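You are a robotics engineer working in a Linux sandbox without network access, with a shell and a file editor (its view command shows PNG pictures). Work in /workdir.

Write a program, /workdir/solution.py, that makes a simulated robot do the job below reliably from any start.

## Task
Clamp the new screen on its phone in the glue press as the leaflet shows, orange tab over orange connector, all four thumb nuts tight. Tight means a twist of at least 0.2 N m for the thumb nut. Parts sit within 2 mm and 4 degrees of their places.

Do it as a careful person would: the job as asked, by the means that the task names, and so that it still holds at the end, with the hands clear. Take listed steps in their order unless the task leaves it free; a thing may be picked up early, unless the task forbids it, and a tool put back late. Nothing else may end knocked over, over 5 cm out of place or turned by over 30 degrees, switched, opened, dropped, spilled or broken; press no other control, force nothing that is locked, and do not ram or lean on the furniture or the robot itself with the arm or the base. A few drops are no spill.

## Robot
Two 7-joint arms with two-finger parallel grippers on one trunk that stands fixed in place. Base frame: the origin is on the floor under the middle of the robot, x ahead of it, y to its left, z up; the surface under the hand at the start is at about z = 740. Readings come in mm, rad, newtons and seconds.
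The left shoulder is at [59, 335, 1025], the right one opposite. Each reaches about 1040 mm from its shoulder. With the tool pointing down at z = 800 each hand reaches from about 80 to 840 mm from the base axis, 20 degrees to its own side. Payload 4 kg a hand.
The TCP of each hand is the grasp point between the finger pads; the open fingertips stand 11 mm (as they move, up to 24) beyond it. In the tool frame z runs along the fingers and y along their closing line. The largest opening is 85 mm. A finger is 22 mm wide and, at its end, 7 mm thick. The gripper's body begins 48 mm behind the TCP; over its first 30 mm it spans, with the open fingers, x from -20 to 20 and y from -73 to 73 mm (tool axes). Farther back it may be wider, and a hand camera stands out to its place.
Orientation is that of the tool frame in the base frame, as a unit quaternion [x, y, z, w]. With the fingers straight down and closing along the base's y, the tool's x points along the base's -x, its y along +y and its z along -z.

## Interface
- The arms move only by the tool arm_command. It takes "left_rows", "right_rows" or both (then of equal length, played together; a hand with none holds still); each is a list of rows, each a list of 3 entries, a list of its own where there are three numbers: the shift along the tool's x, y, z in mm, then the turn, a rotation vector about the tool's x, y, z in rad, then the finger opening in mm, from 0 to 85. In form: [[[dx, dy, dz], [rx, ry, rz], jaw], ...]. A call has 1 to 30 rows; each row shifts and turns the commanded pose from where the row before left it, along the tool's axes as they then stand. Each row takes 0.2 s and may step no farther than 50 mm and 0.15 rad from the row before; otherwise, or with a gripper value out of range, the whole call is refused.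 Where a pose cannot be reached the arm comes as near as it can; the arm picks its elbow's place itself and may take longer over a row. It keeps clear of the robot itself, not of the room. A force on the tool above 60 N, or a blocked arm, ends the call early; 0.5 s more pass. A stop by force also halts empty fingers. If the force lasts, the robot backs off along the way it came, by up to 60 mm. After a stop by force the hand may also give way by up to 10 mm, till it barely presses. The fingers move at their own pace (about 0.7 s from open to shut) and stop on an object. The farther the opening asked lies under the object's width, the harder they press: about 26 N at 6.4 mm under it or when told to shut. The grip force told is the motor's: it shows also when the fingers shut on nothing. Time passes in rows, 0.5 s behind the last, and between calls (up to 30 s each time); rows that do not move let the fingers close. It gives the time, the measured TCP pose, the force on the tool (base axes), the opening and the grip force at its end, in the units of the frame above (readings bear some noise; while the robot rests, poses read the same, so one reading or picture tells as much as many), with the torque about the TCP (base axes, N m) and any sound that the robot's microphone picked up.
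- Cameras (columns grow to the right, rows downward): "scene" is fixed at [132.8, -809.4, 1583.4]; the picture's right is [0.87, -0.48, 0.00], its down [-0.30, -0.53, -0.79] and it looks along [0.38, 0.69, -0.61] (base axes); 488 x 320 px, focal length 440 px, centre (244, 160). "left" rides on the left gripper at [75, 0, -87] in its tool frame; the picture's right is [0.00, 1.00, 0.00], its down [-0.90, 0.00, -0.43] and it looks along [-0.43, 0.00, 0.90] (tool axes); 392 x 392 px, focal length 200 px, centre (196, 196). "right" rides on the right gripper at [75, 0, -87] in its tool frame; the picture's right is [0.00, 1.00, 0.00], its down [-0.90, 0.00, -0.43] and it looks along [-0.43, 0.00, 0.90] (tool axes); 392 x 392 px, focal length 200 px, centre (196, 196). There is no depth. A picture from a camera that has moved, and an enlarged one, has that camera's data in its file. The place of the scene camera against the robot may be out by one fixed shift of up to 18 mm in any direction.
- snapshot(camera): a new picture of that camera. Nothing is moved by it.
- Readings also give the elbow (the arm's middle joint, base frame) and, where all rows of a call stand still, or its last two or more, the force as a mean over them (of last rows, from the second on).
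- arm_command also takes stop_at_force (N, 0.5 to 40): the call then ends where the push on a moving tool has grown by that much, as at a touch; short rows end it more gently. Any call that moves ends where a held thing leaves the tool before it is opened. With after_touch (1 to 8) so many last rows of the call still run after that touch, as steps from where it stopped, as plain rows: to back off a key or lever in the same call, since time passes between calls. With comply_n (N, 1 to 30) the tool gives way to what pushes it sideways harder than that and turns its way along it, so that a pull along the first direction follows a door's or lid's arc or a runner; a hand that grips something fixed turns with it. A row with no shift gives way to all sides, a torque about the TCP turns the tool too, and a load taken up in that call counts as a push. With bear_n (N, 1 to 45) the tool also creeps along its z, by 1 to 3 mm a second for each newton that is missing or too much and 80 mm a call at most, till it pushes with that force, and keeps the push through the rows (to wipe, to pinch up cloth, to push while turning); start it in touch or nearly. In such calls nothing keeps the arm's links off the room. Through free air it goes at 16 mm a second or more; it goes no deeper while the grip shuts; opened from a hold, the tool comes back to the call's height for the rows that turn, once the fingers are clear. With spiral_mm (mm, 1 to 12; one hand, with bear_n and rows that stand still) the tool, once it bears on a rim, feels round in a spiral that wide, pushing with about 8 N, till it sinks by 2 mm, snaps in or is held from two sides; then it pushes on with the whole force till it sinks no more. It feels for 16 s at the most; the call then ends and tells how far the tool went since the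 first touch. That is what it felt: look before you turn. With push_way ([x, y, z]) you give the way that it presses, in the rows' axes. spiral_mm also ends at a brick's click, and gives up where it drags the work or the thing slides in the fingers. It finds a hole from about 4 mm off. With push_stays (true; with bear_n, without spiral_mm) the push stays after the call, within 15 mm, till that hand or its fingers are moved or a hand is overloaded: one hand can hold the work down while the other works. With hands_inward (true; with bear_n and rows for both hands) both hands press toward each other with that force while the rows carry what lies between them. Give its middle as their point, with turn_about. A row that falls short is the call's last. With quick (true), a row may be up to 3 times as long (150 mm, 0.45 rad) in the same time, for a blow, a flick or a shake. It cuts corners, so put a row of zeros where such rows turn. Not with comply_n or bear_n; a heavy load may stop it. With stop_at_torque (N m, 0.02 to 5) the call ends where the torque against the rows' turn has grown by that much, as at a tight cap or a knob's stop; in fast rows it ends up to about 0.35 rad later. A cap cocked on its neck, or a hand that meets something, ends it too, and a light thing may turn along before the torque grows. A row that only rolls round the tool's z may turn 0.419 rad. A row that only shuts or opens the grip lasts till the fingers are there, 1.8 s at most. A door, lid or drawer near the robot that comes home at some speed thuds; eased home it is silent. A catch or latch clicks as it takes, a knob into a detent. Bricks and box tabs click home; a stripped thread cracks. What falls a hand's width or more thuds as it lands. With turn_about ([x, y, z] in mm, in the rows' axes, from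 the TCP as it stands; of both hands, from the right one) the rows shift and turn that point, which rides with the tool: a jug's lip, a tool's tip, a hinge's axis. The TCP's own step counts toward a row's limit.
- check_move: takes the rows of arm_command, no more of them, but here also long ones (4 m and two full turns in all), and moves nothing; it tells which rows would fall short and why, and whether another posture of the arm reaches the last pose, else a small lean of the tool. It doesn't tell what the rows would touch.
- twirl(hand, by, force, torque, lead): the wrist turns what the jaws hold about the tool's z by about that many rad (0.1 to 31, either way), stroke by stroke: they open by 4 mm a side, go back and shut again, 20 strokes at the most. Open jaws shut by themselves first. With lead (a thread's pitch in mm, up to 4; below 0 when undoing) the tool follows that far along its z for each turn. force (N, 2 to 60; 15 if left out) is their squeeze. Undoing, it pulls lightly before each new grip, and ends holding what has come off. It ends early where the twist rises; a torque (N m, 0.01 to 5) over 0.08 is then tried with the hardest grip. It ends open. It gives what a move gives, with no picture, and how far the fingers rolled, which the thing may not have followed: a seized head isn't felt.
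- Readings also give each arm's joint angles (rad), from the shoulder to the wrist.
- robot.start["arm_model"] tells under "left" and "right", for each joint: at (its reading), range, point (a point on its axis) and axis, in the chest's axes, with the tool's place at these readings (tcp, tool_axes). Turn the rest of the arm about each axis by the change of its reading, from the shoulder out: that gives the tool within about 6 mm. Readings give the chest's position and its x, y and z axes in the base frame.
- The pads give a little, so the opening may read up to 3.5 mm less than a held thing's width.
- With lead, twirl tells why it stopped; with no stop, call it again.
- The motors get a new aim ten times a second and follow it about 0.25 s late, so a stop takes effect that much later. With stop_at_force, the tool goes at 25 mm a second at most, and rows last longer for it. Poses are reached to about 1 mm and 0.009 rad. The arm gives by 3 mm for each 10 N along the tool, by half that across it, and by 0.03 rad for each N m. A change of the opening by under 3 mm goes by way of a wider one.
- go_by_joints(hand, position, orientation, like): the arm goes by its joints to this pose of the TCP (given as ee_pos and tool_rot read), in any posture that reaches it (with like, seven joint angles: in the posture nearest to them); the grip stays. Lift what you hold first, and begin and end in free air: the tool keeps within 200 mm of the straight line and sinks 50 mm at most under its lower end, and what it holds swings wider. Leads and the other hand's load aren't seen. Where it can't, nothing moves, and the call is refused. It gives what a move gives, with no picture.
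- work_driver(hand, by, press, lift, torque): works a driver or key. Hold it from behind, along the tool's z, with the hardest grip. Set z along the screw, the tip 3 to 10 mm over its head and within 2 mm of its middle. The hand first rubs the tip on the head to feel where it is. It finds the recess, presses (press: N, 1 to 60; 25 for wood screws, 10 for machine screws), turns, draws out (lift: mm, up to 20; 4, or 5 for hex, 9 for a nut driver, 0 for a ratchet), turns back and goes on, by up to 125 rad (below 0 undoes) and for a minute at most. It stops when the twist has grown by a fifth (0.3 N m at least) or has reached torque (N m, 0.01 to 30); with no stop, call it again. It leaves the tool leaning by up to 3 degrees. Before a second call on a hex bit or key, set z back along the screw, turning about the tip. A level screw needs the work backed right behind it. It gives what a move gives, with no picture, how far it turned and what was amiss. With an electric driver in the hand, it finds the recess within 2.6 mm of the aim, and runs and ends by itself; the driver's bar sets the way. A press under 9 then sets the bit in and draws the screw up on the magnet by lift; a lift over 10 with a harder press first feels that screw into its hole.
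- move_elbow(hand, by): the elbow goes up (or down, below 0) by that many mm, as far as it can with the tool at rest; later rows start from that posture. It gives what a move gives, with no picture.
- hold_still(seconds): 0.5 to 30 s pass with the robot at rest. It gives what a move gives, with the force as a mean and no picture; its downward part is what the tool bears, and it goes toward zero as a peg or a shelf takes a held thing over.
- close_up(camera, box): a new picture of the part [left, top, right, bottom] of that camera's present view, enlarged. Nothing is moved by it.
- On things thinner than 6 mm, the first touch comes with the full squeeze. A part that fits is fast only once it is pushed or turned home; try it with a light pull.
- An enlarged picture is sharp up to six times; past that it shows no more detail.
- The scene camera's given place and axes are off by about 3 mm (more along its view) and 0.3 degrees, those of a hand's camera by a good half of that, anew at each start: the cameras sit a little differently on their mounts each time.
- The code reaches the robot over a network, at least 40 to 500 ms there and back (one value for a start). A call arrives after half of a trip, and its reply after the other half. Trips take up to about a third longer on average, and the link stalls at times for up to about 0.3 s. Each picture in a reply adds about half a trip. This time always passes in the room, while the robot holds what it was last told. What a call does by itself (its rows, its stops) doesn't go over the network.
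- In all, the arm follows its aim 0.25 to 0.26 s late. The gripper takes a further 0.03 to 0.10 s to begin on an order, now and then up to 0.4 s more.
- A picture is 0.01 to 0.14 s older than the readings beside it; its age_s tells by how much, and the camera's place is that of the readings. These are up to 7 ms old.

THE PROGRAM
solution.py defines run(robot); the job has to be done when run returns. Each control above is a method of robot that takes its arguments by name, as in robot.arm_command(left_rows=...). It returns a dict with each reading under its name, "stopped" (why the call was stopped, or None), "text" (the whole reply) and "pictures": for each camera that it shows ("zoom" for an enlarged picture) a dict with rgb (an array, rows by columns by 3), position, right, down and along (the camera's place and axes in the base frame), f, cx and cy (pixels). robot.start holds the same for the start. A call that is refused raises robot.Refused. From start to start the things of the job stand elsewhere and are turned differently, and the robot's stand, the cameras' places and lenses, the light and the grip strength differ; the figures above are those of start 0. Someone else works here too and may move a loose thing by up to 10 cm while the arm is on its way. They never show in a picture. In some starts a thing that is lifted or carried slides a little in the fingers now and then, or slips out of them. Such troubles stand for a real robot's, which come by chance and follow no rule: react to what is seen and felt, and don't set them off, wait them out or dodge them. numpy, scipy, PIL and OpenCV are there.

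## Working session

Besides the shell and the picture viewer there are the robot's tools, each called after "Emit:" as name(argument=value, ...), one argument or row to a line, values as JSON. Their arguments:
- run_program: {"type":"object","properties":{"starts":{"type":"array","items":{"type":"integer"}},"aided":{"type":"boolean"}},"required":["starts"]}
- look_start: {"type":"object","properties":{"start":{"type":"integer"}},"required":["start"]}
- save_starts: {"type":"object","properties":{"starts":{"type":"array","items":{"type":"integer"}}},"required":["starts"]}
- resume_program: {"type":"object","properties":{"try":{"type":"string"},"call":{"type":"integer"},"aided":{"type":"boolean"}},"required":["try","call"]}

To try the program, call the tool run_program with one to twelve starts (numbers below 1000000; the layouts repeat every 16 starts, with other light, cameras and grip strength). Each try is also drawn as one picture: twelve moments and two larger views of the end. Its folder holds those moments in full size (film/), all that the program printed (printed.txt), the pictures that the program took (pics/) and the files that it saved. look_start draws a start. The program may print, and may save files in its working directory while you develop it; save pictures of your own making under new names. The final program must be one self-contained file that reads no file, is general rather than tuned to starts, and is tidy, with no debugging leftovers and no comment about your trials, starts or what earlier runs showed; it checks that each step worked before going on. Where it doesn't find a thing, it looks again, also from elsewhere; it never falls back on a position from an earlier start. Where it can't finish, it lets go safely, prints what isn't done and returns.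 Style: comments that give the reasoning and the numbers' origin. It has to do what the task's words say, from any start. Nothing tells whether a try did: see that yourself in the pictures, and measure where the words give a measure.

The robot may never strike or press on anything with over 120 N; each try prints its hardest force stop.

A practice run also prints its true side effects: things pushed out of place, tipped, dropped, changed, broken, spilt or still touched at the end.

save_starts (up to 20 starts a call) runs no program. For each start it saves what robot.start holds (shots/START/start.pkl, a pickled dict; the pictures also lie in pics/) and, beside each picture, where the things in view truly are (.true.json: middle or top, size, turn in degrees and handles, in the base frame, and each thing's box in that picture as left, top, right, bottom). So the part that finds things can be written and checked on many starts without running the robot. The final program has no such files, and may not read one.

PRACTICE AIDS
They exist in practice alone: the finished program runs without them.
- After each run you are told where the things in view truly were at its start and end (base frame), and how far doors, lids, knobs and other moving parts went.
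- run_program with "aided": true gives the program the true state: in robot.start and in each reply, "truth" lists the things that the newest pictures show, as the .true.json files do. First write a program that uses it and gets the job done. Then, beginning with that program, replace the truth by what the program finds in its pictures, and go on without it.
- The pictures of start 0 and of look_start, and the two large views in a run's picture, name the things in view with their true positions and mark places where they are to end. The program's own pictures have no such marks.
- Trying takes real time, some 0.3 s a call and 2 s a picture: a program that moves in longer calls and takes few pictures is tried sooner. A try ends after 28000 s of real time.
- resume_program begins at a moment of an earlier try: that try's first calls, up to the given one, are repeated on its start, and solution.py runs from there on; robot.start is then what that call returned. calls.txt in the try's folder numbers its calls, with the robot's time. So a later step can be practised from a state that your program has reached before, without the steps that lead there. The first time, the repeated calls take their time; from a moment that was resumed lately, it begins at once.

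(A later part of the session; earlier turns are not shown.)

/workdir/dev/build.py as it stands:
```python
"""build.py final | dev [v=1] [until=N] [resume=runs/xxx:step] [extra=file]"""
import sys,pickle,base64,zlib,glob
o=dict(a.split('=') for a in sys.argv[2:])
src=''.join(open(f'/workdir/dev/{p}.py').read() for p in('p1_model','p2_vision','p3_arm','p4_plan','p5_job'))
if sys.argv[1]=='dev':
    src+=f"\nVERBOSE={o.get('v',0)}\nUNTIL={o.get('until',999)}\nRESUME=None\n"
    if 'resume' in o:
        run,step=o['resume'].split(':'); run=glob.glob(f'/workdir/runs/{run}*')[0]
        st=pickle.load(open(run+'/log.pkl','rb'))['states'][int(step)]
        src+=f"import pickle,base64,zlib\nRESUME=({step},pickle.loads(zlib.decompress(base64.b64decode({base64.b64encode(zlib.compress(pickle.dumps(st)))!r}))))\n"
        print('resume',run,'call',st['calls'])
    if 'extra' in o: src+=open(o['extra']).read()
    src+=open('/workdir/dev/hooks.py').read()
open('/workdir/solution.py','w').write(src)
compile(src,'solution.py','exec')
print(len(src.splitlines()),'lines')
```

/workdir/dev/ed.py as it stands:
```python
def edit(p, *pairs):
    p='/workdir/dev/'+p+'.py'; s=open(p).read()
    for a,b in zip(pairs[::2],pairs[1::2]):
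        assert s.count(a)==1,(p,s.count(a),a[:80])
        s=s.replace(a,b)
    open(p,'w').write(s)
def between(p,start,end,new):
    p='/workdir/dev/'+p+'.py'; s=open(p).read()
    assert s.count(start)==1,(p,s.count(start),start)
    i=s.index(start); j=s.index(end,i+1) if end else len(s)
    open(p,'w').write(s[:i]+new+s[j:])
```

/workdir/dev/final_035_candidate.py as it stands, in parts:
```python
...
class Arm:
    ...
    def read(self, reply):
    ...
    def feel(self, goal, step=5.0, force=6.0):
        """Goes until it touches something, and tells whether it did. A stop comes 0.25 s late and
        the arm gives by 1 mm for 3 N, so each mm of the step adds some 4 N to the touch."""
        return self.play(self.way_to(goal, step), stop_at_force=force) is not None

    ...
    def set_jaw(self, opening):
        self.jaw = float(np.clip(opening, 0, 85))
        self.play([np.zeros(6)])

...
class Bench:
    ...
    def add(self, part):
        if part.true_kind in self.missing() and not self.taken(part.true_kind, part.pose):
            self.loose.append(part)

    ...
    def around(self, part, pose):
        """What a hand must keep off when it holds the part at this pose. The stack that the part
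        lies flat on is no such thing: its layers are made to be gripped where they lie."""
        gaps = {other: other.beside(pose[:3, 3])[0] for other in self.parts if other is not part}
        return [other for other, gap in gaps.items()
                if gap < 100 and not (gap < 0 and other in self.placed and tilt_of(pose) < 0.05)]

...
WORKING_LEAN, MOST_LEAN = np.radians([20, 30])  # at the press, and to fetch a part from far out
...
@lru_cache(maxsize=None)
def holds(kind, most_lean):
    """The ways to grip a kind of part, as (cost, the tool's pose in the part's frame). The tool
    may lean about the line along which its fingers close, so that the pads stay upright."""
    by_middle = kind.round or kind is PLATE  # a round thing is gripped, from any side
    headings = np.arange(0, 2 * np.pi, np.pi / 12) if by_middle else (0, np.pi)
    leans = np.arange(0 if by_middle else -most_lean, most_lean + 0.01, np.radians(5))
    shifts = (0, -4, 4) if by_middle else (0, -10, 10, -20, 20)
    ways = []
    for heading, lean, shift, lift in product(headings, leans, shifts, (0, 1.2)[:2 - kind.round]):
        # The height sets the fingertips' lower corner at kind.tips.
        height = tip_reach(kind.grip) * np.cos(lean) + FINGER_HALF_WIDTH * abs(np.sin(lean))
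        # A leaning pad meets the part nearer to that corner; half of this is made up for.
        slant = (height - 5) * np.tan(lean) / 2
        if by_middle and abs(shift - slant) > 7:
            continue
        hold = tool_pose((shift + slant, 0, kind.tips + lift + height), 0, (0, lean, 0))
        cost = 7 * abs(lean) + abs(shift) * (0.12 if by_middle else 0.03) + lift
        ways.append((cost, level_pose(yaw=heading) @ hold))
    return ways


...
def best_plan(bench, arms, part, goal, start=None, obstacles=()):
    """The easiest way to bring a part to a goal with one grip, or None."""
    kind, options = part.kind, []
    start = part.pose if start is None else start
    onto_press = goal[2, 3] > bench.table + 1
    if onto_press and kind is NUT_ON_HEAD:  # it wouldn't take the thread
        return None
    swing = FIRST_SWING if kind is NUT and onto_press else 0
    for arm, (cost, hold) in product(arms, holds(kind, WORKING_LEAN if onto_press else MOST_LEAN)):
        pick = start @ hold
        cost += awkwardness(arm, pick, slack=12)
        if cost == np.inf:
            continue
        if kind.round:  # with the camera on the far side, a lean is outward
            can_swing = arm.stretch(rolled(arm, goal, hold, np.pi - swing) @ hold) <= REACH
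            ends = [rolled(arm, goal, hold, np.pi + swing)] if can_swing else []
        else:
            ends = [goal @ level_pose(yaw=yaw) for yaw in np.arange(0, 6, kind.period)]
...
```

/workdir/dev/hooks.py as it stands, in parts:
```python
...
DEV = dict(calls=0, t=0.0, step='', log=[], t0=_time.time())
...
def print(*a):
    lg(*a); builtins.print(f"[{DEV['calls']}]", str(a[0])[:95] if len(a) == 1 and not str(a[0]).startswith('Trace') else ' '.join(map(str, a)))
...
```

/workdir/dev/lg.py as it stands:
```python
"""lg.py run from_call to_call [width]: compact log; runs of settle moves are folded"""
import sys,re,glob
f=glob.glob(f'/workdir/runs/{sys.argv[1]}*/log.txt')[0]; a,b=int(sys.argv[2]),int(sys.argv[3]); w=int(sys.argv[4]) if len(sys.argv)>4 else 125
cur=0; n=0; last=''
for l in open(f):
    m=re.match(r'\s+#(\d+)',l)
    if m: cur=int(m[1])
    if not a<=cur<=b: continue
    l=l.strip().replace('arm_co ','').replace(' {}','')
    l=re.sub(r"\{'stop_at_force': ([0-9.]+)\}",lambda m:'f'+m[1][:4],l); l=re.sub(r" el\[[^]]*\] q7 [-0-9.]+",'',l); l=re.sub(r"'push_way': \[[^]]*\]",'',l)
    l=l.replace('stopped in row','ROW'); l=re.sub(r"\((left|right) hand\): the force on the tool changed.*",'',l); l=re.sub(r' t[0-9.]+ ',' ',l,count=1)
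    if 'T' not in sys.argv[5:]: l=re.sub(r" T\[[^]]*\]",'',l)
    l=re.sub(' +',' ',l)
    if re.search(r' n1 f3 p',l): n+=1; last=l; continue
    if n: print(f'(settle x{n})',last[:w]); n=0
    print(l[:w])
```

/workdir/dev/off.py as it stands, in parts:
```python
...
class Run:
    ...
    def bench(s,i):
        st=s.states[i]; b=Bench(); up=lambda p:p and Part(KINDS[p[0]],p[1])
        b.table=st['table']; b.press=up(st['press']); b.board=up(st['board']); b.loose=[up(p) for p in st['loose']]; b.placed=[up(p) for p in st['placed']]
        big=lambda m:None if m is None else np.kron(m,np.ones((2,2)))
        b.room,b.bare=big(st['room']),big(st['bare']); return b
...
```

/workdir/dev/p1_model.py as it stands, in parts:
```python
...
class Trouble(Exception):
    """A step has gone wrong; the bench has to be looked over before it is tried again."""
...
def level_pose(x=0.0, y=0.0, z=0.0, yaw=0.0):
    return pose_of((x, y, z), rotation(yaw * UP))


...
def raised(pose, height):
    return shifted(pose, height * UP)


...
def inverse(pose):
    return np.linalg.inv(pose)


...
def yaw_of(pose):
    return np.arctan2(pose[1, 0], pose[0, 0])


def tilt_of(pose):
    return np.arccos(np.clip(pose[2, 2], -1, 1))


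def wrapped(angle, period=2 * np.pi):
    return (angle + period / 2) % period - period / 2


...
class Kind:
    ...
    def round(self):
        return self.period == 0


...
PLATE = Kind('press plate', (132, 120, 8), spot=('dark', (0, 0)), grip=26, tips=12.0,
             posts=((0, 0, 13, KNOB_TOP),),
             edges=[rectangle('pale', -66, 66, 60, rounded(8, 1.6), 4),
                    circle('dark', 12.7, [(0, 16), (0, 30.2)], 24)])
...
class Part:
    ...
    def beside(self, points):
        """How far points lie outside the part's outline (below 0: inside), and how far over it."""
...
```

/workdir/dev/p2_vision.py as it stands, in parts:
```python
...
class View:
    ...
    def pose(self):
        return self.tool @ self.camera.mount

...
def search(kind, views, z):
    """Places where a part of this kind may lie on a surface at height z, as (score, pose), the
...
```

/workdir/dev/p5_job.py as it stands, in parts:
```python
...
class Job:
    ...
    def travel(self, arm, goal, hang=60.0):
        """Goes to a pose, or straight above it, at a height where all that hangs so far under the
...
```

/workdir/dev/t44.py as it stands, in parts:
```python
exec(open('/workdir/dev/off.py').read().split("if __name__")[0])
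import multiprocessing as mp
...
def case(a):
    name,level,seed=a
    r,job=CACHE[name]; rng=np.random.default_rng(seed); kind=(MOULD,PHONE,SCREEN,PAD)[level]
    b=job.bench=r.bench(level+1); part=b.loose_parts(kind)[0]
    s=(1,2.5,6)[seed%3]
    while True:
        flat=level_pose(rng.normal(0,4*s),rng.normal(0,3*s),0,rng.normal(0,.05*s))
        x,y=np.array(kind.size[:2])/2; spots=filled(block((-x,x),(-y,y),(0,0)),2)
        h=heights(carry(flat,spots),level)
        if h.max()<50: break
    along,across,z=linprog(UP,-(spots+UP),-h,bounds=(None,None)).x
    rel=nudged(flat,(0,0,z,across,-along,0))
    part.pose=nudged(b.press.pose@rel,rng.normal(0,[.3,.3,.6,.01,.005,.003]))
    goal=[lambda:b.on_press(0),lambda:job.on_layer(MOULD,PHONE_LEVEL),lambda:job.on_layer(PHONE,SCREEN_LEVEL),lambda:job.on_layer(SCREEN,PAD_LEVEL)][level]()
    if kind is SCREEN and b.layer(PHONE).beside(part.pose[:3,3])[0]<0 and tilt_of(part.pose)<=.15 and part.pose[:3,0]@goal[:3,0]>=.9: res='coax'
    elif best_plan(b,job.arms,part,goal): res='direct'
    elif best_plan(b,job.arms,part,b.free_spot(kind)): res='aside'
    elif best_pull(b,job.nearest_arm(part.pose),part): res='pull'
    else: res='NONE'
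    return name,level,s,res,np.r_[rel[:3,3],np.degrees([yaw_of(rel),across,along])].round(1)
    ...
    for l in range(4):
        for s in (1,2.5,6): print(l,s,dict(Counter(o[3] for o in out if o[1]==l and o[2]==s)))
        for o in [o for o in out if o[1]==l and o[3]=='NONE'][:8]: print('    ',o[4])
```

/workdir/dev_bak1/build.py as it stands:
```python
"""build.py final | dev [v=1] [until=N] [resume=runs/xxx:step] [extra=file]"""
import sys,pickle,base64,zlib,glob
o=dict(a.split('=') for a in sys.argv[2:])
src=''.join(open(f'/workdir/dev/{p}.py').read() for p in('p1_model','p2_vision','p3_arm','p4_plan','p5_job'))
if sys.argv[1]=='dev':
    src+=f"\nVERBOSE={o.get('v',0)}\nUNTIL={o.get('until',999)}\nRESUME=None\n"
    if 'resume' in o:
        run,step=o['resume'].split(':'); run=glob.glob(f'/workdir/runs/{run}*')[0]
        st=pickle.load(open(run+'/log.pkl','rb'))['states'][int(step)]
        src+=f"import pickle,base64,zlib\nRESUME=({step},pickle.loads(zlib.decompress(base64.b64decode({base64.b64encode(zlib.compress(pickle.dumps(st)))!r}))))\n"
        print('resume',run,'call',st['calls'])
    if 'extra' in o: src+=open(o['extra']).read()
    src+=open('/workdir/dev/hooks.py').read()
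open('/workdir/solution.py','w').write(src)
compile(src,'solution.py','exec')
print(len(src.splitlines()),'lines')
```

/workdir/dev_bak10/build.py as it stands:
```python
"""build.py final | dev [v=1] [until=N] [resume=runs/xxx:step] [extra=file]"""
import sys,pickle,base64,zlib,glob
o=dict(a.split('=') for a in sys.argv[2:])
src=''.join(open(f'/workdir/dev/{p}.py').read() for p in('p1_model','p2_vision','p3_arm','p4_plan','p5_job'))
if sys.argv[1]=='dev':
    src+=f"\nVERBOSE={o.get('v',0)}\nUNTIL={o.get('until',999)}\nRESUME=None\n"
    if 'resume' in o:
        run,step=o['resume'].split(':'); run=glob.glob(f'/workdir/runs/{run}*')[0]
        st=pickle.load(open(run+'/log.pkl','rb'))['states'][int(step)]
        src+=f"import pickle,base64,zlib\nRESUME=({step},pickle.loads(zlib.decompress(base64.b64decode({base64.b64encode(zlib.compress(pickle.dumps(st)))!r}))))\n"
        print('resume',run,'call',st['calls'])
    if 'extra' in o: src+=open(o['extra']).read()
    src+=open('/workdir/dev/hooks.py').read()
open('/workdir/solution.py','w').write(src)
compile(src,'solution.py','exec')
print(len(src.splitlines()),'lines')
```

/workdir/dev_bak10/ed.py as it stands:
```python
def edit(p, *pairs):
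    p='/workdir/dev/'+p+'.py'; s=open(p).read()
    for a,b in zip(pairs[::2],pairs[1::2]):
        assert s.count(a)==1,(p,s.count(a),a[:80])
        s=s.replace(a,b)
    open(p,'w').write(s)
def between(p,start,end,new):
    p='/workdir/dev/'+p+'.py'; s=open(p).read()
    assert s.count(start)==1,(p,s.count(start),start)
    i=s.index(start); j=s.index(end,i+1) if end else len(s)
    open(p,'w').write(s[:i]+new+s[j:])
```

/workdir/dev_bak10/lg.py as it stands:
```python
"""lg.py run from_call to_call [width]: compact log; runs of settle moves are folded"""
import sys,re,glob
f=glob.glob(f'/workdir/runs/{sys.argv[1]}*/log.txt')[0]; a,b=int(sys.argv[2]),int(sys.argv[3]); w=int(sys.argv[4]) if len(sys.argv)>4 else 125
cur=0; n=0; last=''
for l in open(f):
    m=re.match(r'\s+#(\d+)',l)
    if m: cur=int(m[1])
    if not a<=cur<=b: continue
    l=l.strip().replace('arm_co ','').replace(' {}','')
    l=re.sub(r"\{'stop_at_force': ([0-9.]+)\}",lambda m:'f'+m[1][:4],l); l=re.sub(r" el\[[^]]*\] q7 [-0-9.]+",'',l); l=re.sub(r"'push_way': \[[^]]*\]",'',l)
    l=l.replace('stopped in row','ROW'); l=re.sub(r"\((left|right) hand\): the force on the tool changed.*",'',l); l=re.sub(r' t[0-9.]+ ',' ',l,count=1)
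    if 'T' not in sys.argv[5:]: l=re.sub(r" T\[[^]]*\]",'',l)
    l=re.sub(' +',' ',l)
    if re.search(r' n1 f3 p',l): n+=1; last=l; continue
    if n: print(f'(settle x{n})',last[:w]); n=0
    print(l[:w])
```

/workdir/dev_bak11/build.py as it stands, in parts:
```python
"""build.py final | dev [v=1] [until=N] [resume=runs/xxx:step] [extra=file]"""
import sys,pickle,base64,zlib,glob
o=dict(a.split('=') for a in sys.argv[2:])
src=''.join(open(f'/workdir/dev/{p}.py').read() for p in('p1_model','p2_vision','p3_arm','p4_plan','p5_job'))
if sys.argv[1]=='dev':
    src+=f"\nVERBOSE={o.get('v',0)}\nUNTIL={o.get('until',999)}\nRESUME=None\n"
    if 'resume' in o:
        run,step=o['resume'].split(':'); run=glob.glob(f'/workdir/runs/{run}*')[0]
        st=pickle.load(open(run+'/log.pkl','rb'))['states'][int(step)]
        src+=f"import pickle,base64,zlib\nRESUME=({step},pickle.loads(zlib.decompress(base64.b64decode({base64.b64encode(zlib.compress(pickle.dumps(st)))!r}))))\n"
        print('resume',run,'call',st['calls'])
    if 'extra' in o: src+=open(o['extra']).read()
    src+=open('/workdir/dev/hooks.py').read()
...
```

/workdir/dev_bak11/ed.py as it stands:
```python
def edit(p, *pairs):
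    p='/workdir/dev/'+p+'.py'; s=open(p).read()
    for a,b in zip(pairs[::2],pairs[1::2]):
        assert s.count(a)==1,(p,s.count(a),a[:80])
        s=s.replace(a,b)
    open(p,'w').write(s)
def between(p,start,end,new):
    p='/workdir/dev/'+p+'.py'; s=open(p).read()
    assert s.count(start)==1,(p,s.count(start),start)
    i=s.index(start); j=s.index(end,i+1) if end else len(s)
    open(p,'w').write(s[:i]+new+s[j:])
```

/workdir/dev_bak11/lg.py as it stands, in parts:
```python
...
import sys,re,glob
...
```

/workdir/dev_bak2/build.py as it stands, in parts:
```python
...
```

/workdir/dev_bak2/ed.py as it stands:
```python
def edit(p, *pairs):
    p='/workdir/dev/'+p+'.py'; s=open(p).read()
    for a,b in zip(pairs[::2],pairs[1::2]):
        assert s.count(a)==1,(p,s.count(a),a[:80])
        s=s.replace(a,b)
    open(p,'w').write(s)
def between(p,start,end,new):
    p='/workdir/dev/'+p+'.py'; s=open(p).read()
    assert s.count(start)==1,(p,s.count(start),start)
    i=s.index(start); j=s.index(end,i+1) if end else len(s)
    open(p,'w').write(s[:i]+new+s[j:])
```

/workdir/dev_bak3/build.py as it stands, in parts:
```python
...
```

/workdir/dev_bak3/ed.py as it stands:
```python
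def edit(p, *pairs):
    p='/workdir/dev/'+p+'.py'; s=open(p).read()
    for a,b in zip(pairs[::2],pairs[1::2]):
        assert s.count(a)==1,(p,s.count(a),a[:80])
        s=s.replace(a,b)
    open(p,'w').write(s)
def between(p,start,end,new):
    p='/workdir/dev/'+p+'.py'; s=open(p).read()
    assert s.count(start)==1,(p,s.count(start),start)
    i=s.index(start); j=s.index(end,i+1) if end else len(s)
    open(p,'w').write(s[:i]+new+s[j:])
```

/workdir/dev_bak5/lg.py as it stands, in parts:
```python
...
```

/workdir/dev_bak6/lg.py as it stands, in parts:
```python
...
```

```bash
cd /workdir; python3 - <<'EOF'
import sys; sys.path.insert(0,'/workdir/dev')
from ed import *
edit('p4_plan', """        lies flat on is no such thing: its layers are made to be gripped where they lie.\"\"\"
""", """        lies about flat on is no such thing: its layers are made to be gripped where they lie. With
        one side up on its guides, a layer is tilted by 0.08.\"\"\"
""", "other in self.placed and tilt_of(pose) < 0.05)]", "other in self.placed and tilt_of(pose) < 0.15)]",
"def holds(kind, most_lean):", "def holds(kind, most_lean, most_shift):",
"(0, -4, 4) if by_middle else (0, -10, 10, -20, 20)", "(0, -4, 4) if by_middle else range(-most_shift, most_shift + 1, 10)",
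"""    for arm, (cost, hold) in product(arms, holds(kind, WORKING_LEAN if onto_press else MOST_LEAN)):
""", """    # What has fallen between the studs may have to be taken off by one end.
    most_shift = 40 if bench.press.beside(start[:3, 3])[0] < 0 and not onto_press else 20
    ways = holds(kind, WORKING_LEAN if onto_press else MOST_LEAN, most_shift)
    for arm, (cost, hold) in product(arms, ways):
""")
EOF
grep -n "holds(" dev/p*.py; sed -i 's/s=(1,2.5,6)\[seed%3\]/s=(1,4,9)[seed%3]/; s/for s in (1,2.5,6)/for s in (1,4,9)/' dev/t44.py; time OMP_NUM_THREADS=1 OPENBLAS_NUM_THREADS=1 timeout 560 python3 dev/t44.py 300
```

```text
dev/p4_plan.py:278:def holds(kind, most_lean, most_shift):
dev/p4_plan.py:339:    ways = holds(kind, WORKING_LEAN if onto_press else MOST_LEAN, most_shift)
0 1 {'direct': 100}
0 4 {'direct': 97, 'aside': 3}
0 9 {'direct': 62, 'aside': 38}
1 1 {'direct': 100}
1 4 {'direct': 99, 'aside': 1}
1 9 {'direct': 86, 'aside': 14}
2 1 {'coax': 100}
2 4 {'coax': 100}
2 9 {'direct': 18, 'coax': 77, 'NONE': 2, 'aside': 3}
     [-40.1   5.3  14.1  32.   -0.   -0. ]
     [ 28.2 -12.3  14.1  27.9  -0.   -0. ]
3 1 {'direct': 100}
3 4 {'direct': 100}
3 9 {'direct': 100}
real	1m51.380s
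user	3m35.530s
sys	0m0.432s
```

```bash
cd /workdir; python3 dev/build.py dev v=1 until=2
```

```text
2320 lines
```

Emit:
run_program(
  starts=[158],
)

```text
start 158: the program ran to its end; ended at 147 s after 74 calls; force stops 0; side effects: none; picture: runs/037_start158/film.png
truly, at the start (base frame, mm): phone mould middle [746.0, 389.0, 749.0], turned 22.0 degrees; open phone middle [601.0, 307.0, 757.0], turned -83.0 degrees; replacement screen middle [511.0, 297.0, 754.0], turned -83.0 degrees; pressure pad middle [736.0, 53.0, 744.0], turned 87.0 degrees; press plate middle [680.0, -162.0, 756.0], turned 80.0 degrees; rubber buffer middle [480.0, -137.0, 745.0], turned -121.0 degrees; rubber buffer middle [433.0, 64.0, 745.0], turned -35.0 degrees; rubber buffer middle [440.0, -181.0, 745.0], turned 46.0 degrees; rubber buffer middle [438.0, -326.0, 745.0], turned -2.0 degrees; thumb nut middle [602.0, 170.0, 747.0], turned 134.0 degrees; thumb nut middle [494.0, 21.0, 747.0], turned -39.0 degrees; thumb nut middle [496.0, -78.0, 747.0], turned -37.0 degrees; thumb nut middle [603.0, -306.0, 747.0], turned 142.0 degrees; screen parts board middle [601.0, 307.0, 746.0], turned -83.0 degrees
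truly, at the end (base frame, mm): phone mould middle [625.0, 50.0, 757.0], turned -90.0 degrees; open phone middle [625.0, 49.0, 763.0], turned -90.0 degrees; replacement screen middle [511.0, 297.0, 754.0], turned -83.0 degrees; pressure pad middle [736.0, 53.0, 744.0], turned 87.0 degrees; press plate middle [680.0, -162.0, 756.0], turned 80.0 degrees; rubber buffer middle [480.0, -137.0, 745.0], turned -121.0 degrees; rubber buffer middle [433.0, 64.0, 745.0], turned -35.0 degrees; rubber buffer middle [440.0, -181.0, 745.0], turned 46.0 degrees; rubber buffer middle [438.0, -326.0, 745.0], turned -2.0 degrees; thumb nut middle [602.0, 170.0, 747.0], turned 134.0 degrees; thumb nut middle [494.0, 21.0, 747.0], turned -39.0 degrees; thumb nut middle [496.0, -78.0, 747.0], turned -37.0 degrees; thumb nut middle [603.0, -306.0, 747.0], turned 142.0 degrees; screen parts board middle [601.0, 307.0, 746.0], turned -83.0 degrees; loan phone middle [678.0, -475.0, 814.0], turned -90.0 degrees; loan phone middle [726.0, -475.0, 814.0], turned -90.0 degrees
[74] The screen is clamped on its phone, with all four thumb nuts tight.
[74] END call 74 t 147 real 216
```

```bash
cd /workdir; python3 dev/lg.py 037_start158 54 75 170; paste <(sed -n 50,70p runs/036_start158/calls.txt) <(sed -n 50,70p runs/037_start158/calls.txt); ls runs/037_start158/pics | grep png | tail -4
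```

```text
(settle x1) #54 l n1 f3 p[600.8 308.5 771.9] w62.0 g0.1 F[ 0.5 -0.4 0. ]
#55 l n1 p[600.7 308.5 772. ] w52.0 g25.8 F[-0.9 0. 0.1]
#56 l n2 p[601.8 309.2 836.2] w52.0 g25.5 F[-0.3 0.4 -1.6]
#57 l n4 p[624.5 160.8 837.2] w52.0 g25.0 F[ 0.3 -0.1 -1.5]
#58 l n3 p[624.6 50.7 836.7] w52.0 g25.6 F[-0.4 0.1 -1. ]
fit phone v[59] [624.76 48.85 817.05] yaw -90.05 tilt [-0.19 1.66] share 1.00 moved [0.67 0.03 1.36]
#60 l n11 f6.0 p[625.3 48.7 786. ] w52.0 g25.6 F[ 0.4 0.1 -0.8]
fit phone v[61] [624.9 47.57 765.55] yaw -90.03 tilt [0.02 0.14] share 1.00 moved [0. 0.01 0.03]
#62 l n1 f6.0 p[625.6 48.6 782.7] w52.0 g25.8 F[-0.6 -0.9 -1.1]
(settle x4) #66 l n1 f3 p[625.4 49.7 782.6] w52.0 g25.6 F[ 0. -0.1 -1.3]
#67 l n4 f3.0 p[624.9 49.7 779.9] w52.0 g25.1 F[ 0.3 0.1 -1.1]
#68 l n4 f6 p[624.9 49.9 778.7] w52.0 g25.2 F[-0.6 0. -1.3] ROW 4 
#69 l n1 p[625. 49.8 778.8] w60.3 g0.1 F[-0.6 -0.5 -0.1]
#70 l n1 p[624.4 49.1 794.7] w60.3 g0.0 F[ 0.4 0.3 -0.8]
fit phone v[71] [624.61 48.68 757.41] yaw -89.95 tilt [-0.12 0.73] share 1.00 moved [ 0.15 -0.73 0.17]
-> phone [ 0.86 -0.42 5.67] [624.61 48.68 757.41] yaw -89.95 tilt [-0.12 0.73]
#72 l n1 p[624.6 49. 794.8] w68.5 g0.1 F[-0.2 -0.6 0.4]
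#73 l n2 p[624.4 49.6 862.1] w68.5 g0.1 F[-0.5 0. 0.2]
#74 l n10 p[389. 367.8 998.1] w68.5 g0.0 F[ 0.5 -0.3 0.7]
The screen is clamped on its phone, with all four thumb nuts tight.
END call 74 t 147 real 216
50 109.7 s arm_command	50 116.4 s close_up
51 111.1 s arm_command	51 120.2 s arm_command
52 112.6 s arm_command	52 120.3 s close_up
53 112.7 s close_up	53 122.2 s arm_command
54 113.8 s arm_command	54 123.0 s arm_command
55 115.5 s arm_command	55 124.0 s arm_command
56 115.6 s close_up	56 125.0 s arm_command
57 119.4 s arm_command	57 127.1 s arm_command
58 119.4 s close_up	58 128.4 s arm_command
59 121.4 s arm_command	59 128.5 s close_up
60 122.2 s arm_command	60 132.2 s arm_command
61 122.9 s arm_command	61 132.2 s close_up
62 123.9 s arm_command	62 133.1 s arm_command
63 125.0 s arm_command	63 133.9 s arm_command
64 126.4 s arm_command	64 134.7 s arm_command
65 127.7 s arm_command	65 135.5 s arm_command
66 128.7 s arm_command	66 136.2 s arm_command
67 129.9 s arm_command	67 137.6 s arm_command
68 134.9 s arm_command	68 139.2 s arm_command
69 135.0 s close_up	69 140.2 s arm_command
70 135.1 s close_up	70 141.0 s arm_command
065_zoom.png
073_zoom.png
075_zoom.png
087_zoom.png
```

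```bash
cd /workdir; python3 dev/build.py final; grep -h -e "-> phone" runs/0[23]*/log.txt | sed -e 's/\[ /[/g' | awk '{print $3,$4,$5,$(NF-1),$NF}' | tail -40 | paste - - ; grep -e "-> mould" -e table runs/037_start158/log.txt; python3 dev/off.py sheet 037_start158 2 1.6 61 71
```

```text
2206 lines
[0.68 0.04 6.03] [0.02 -0.39]	[0.54 -0.01 5.48] [-0.14 -0.15]
[0.08 -0.17 5.69] [-0.01 -0.31]	[0.26 -0.13 5.83] [-0.04 -0.15]
[0.59 0.36 5.37] [0.07 -0.23]	[0.68 0.14 5.36] [0.04 -0.11]
[-0.04 -0.5 5.25] [0.01 -0.18]	[-0.63 -0.07 6.9 [0.01 -1.36]
[0.18 0.57 5.59] [-0.06 -0.14]	[-0.11 -0.02 5.25] [0.03 -0.13]
[-0.07 -0.02 5.77] [0.03 -0.27]	[0.05 1.03 5.75] [-0.07 -0.14]
[0.83 -0.17 5.7 [0.14 -0.27]	[0.2 0.06 5.65] [0.02 -0.41]
[-0.32 -0.07 5.93] [0.05 -0.27]	[0.83 0.11 5.33] [0.06 -0.18]
[0.09 -0.54 4.98] [0.06 -0.17]	[0.4 0.27 5.42] [0. -0.32]
[0.46 -0.5 6. [0.13 -0.13]	[0.67 0.35 5.67] [0. -0.22]
[0.1 -0.52 5.32] [-0.07 -0.17]	[0.25 0.23 5.77] [-0.03 -0.33]
[0.74 -0.71 5.86] [0.07 -0.07]	[-0.43 0.09 5.59] [-0.03 -0.18]
[-0.26 0.12 5.2 [0.07 -0.17]	[0.25 0.06 5.66] [-0.04 -0.13]
[0.01 -0.41 5.72] [-0.06 -0.16]	[-0.39 -0.3 5.68] [0. -0.24]
[0.96 -0.73 5.9 [0.06 -0.32]	[1.15 0.56 5.84] [0. -0.14]
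[-0.03 -0.26 5.22] [-0.06 -0.07]	[0.03 0.74 5.6 [0.1 -0.15]
[0.16 0.62 5.8 [0.18 -0.26]	[0.3 -0.39 5.64] [-0.02 -0.27]
[0.07 0.56 5.89] [0.05 -0.19]	[-0.1 -0.41 6.67] [-0.07 -1.43]
[0.69 0.25 5.9 [0. -0.4]	[0.36 -0.48 5.74] [-0.04 -0.42]
[0.12 0.02 5.98] [0.07 -0.14]	[0.86 -0.42 5.67] [-0.12 0.73]
  table 739.74 mounts [array([-0.34,  0.85, -5.41, -0.8 ,  0.97, -0.26]), array([-0.47, -1.6 ,  0.8 , -0.95,  0.59,  1.83])] wall 494.0
   -> mould [0.71 0.31 1.11] [625.33  48.83 752.85] yaw -89.96 tilt [-0.11 -0.11]
```

View /workdir/pics/m1.png

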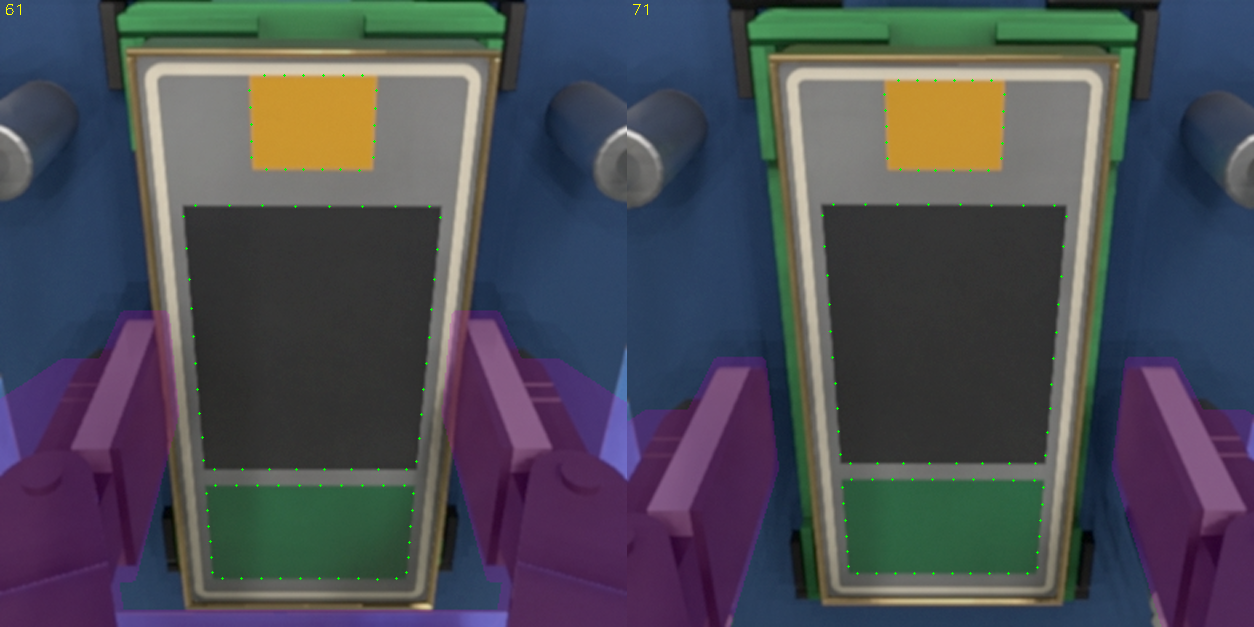

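```bash
cd /workdir; python3 - <<'EOF'
import glob,re
import numpy as np
for f in sorted(glob.glob('runs/*/log.txt')):
    t=open(f).read()
    m=re.search(r'-> phone \[([^]]*)\].*tilt \[([^]]*)\]',t); mm=re.search(r'-> mould \[([^]]*)\].*tilt \[([^]]*)\]',t)
    if not m or not mm: continue
    p,tl=[np.array(x.split(),float) for x in m.groups()]; q,tm=[np.array(x.split(),float) for x in mm.groups()]
    tch=re.findall(r'touched (\S+)',t)[1:]
    if abs(tl[1]+.2)>.45 or abs(tm[1]+.1)>.5 or len(tch)>4: print(f[5:18],'ph',p,tl,'mo',q,tm,'T',t.count('TROUBLE'),' '.join(tch)[:90])
print(len(glob.glob('runs/*/log.txt')))
EOF
```

```text
018_start47/l ph [0.25 0.01 5.8 ] [ 0.07 -0.31] mo [-0.57  0.32  0.41] [0.09 0.  ] T 1 0.42 1.02 0.11 0.01 -0.09 0.03
018_start52/l ph [0.08 0.47 5.2 ] [ 0.04 -0.12] mo [ 0.79  0.41 -0.58] [-0.   -0.06] T 3 0.5 1.21 0.23 0.2 0.2 0.03
018_start57/l ph [0.36 0.32 5.89] [ 0.   -0.39] mo [0.09 0.04 0.52] [ 0.09 -0.24] T 1 0.59 1.09 0.32 0.2 0.2 0.32
019_start64/l ph [ 0.14 -0.08  5.54] [ 0.06 -0.11] mo [ 0.65 -0.75 -0.02] [ 0.02 -0.17] T 14 0.63 1.63 0.12 0.22 0.2 0.07
019_start69/l ph [0.62 0.93 5.58] [ 0.14 -0.19] mo [0.11 0.02 0.46] [ 0.09 -0.03] T 13 0.01 1.01 -0.01 1.02 -0.27 -0.05 0.03 0.13
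027_start87/l ph [ 0.07 -0.25  5.91] [ 0.11 -0.35] mo [-0.12 -0.13  0.68] [ 0.12 -0.09] T 5 0.79 0.29 0.89 -0.1 0.09 0.1 0.19
027_start88/l ph [-0.42  0.14  5.23] [-0.06 -0.05] mo [-1.1  -0.04 -0.15] [-0.14  0.28] T 4 1.3 -0.23 -0.13 0.27 -0.01
027_start90/l ph [ 0.54 -0.01  5.48] [-0.14 -0.15] mo [0.49 0.36 0.07] [0.09 0.04] T 9 0.36 1.16 0.1 0.1 0.0 0.1
027_start91/l ph [ 0.08 -0.17  5.69] [-0.01 -0.31] mo [ 0.16 -0.51  0.69] [ 0.04 -0.32] T 10 -2.49 1.53 -2.51 0.99 -2.5 1.4 -2.6 1.3 0.27 1.1 0.2 -0.1 -0.08 -0.08
027_start92/l ph [ 0.26 -0.13  5.83] [-0.04 -0.15] mo [0.18 0.01 0.2 ] [-0.01 -0.28] T 7 0.53 1.03 0.01 0.11 -0.08 0.12
027_start96/l ph [-0.63 -0.07  6.9 ] [ 0.01 -1.36] mo [0.09 0.17 0.52] [-0.04 -0.18] T 6 0.47 1.17 0.27 0.17 0.37 0.27
027_start97/l ph [0.18 0.57 5.59] [-0.06 -0.14] mo [-0.17 -0.27  0.  ] [-0.01  0.07] T 6 0.4 1.1 -0.03 -0.15 -0.23 -0.03
028_start102/ ph [0.05 1.03 5.75] [-0.07 -0.14] mo [-0.39  0.71  0.34] [-0.06  0.23] T 1 0.97 -0.05 -0.02 -0.12 -0.02
032_start134/ ph [0.25 0.23 5.77] [-0.03 -0.33] mo [-0.03 -0.31  0.67] [-0.04 -0.25] T 10 0.49 1.16 0.21 0.31 0.11 0.41
032_start139/ ph [ 0.01 -0.41  5.72] [-0.06 -0.16] mo [ 0.01 -0.35  0.52] [-0.03 -0.15] T 8 0.35 1.05 0.24 1.14 0.34 1.04 -0.0 0.03 -0.07 0.03
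035_start147/ ph [-0.1  -0.41  6.67] [-0.07 -1.43] mo [-0.23 -0.26  0.78] [-0.13 -0.12] T 6 0.09 0.09 0.19 -0.01
035_start154/ ph [ 0.36 -0.48  5.74] [-0.04 -0.42] mo [ 0.1  -0.43  0.64] [-0.03 -0.26] T 8 0.19 1.13 0.12 0.12 0.02 -0.08
037_start158/ ph [ 0.86 -0.42  5.67] [-0.12  0.73] mo [0.71 0.31 1.11] [-0.11 -0.11] T 0 
98
```

```bash
cd /workdir; cat > dev/x13.py <<'EOF'

# ---- experiment: large parts are let fall over their places, a little askew
XP = {'mould': 0.7, 'phone': 1.0, 'screen': 0.6, 'pressure pad': 0.6, 'press plate': 0.4}
X = dict(rng=None, seen=set())
_bring_over = Job.bring_over
def bring_over(self, plan, entry):
    if X['rng'] is None: X['rng'] = np.random.default_rng(int(abs(self.bench.press.pose[0, 3]) * 1000))
    rng, kind, arm = X['rng'], plan.part.kind, plan.arm
    first = DEV['step'] not in X['seen'] and plan.goal[2, 3] > self.bench.table + 1
    if first: X['seen'].add(DEV['step'])
    if not first or rng.random() > XP.get(kind.name, 0): return _bring_over(self, plan, entry)
    far = rng.random() < 0.35 and kind is not PLATE
    sg = lambda: rng.choice([-1, 1])
    off = (sg() * rng.uniform(25, 45), rng.normal(0, 3), 0, sg() * rng.uniform(.15, .4)) if far else (rng.normal(0, 1.5), sg() * rng.uniform(2, 4.5), 0, rng.normal(0, .04))
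    goal = plan.goal @ level_pose(*off)
    self.travel(arm, goal @ plan.hold, hang=plan.hold[2, 3] + 14)
    if not far and kind is not PLATE: arm.feel(raised(arm.aim, -rng.uniform(0, 30)))
    arm.set_jaw(kind.grip + 6); self.carrying = None
    raise Trouble(f'DROP {off[0]:.0f} {off[1]:.0f} {np.degrees(off[3]):.0f}')
Job.bring_over = bring_over
_pick = Job.pick
def pick(self, plan, goal):
    on = self.bench.press.beside(plan.part.pose[:3, 3])[0] < 0
    r = _pick(self, plan, goal)
    if on and r:
        rel = inverse(self.bench.press.pose) @ r.part.pose
        print(f"  got {rel[:2,3].round()} yaw {np.degrees(wrapped(yaw_of(rel), np.pi)):.0f} tilt {np.degrees(tilt_of(rel)):.0f} shift {r.hold[0,3]:.0f} {'aside' * bool(goal[2,3] < self.bench.table + 1)}")
    return r
Job.pick = pick
_attempt = Job.attempt
def attempt(self, name, step):
    n = [0]
    def counted():
        n[0] += 1
        if n[0] > 5: raise KeyError('given up')
        return step()
    return _attempt(self, name.split()[2], counted)
Job.attempt = attempt
EOF
python3 dev/build.py dev v=1 until=6 extra=dev/x13.py
```

```text
2358 lines
```

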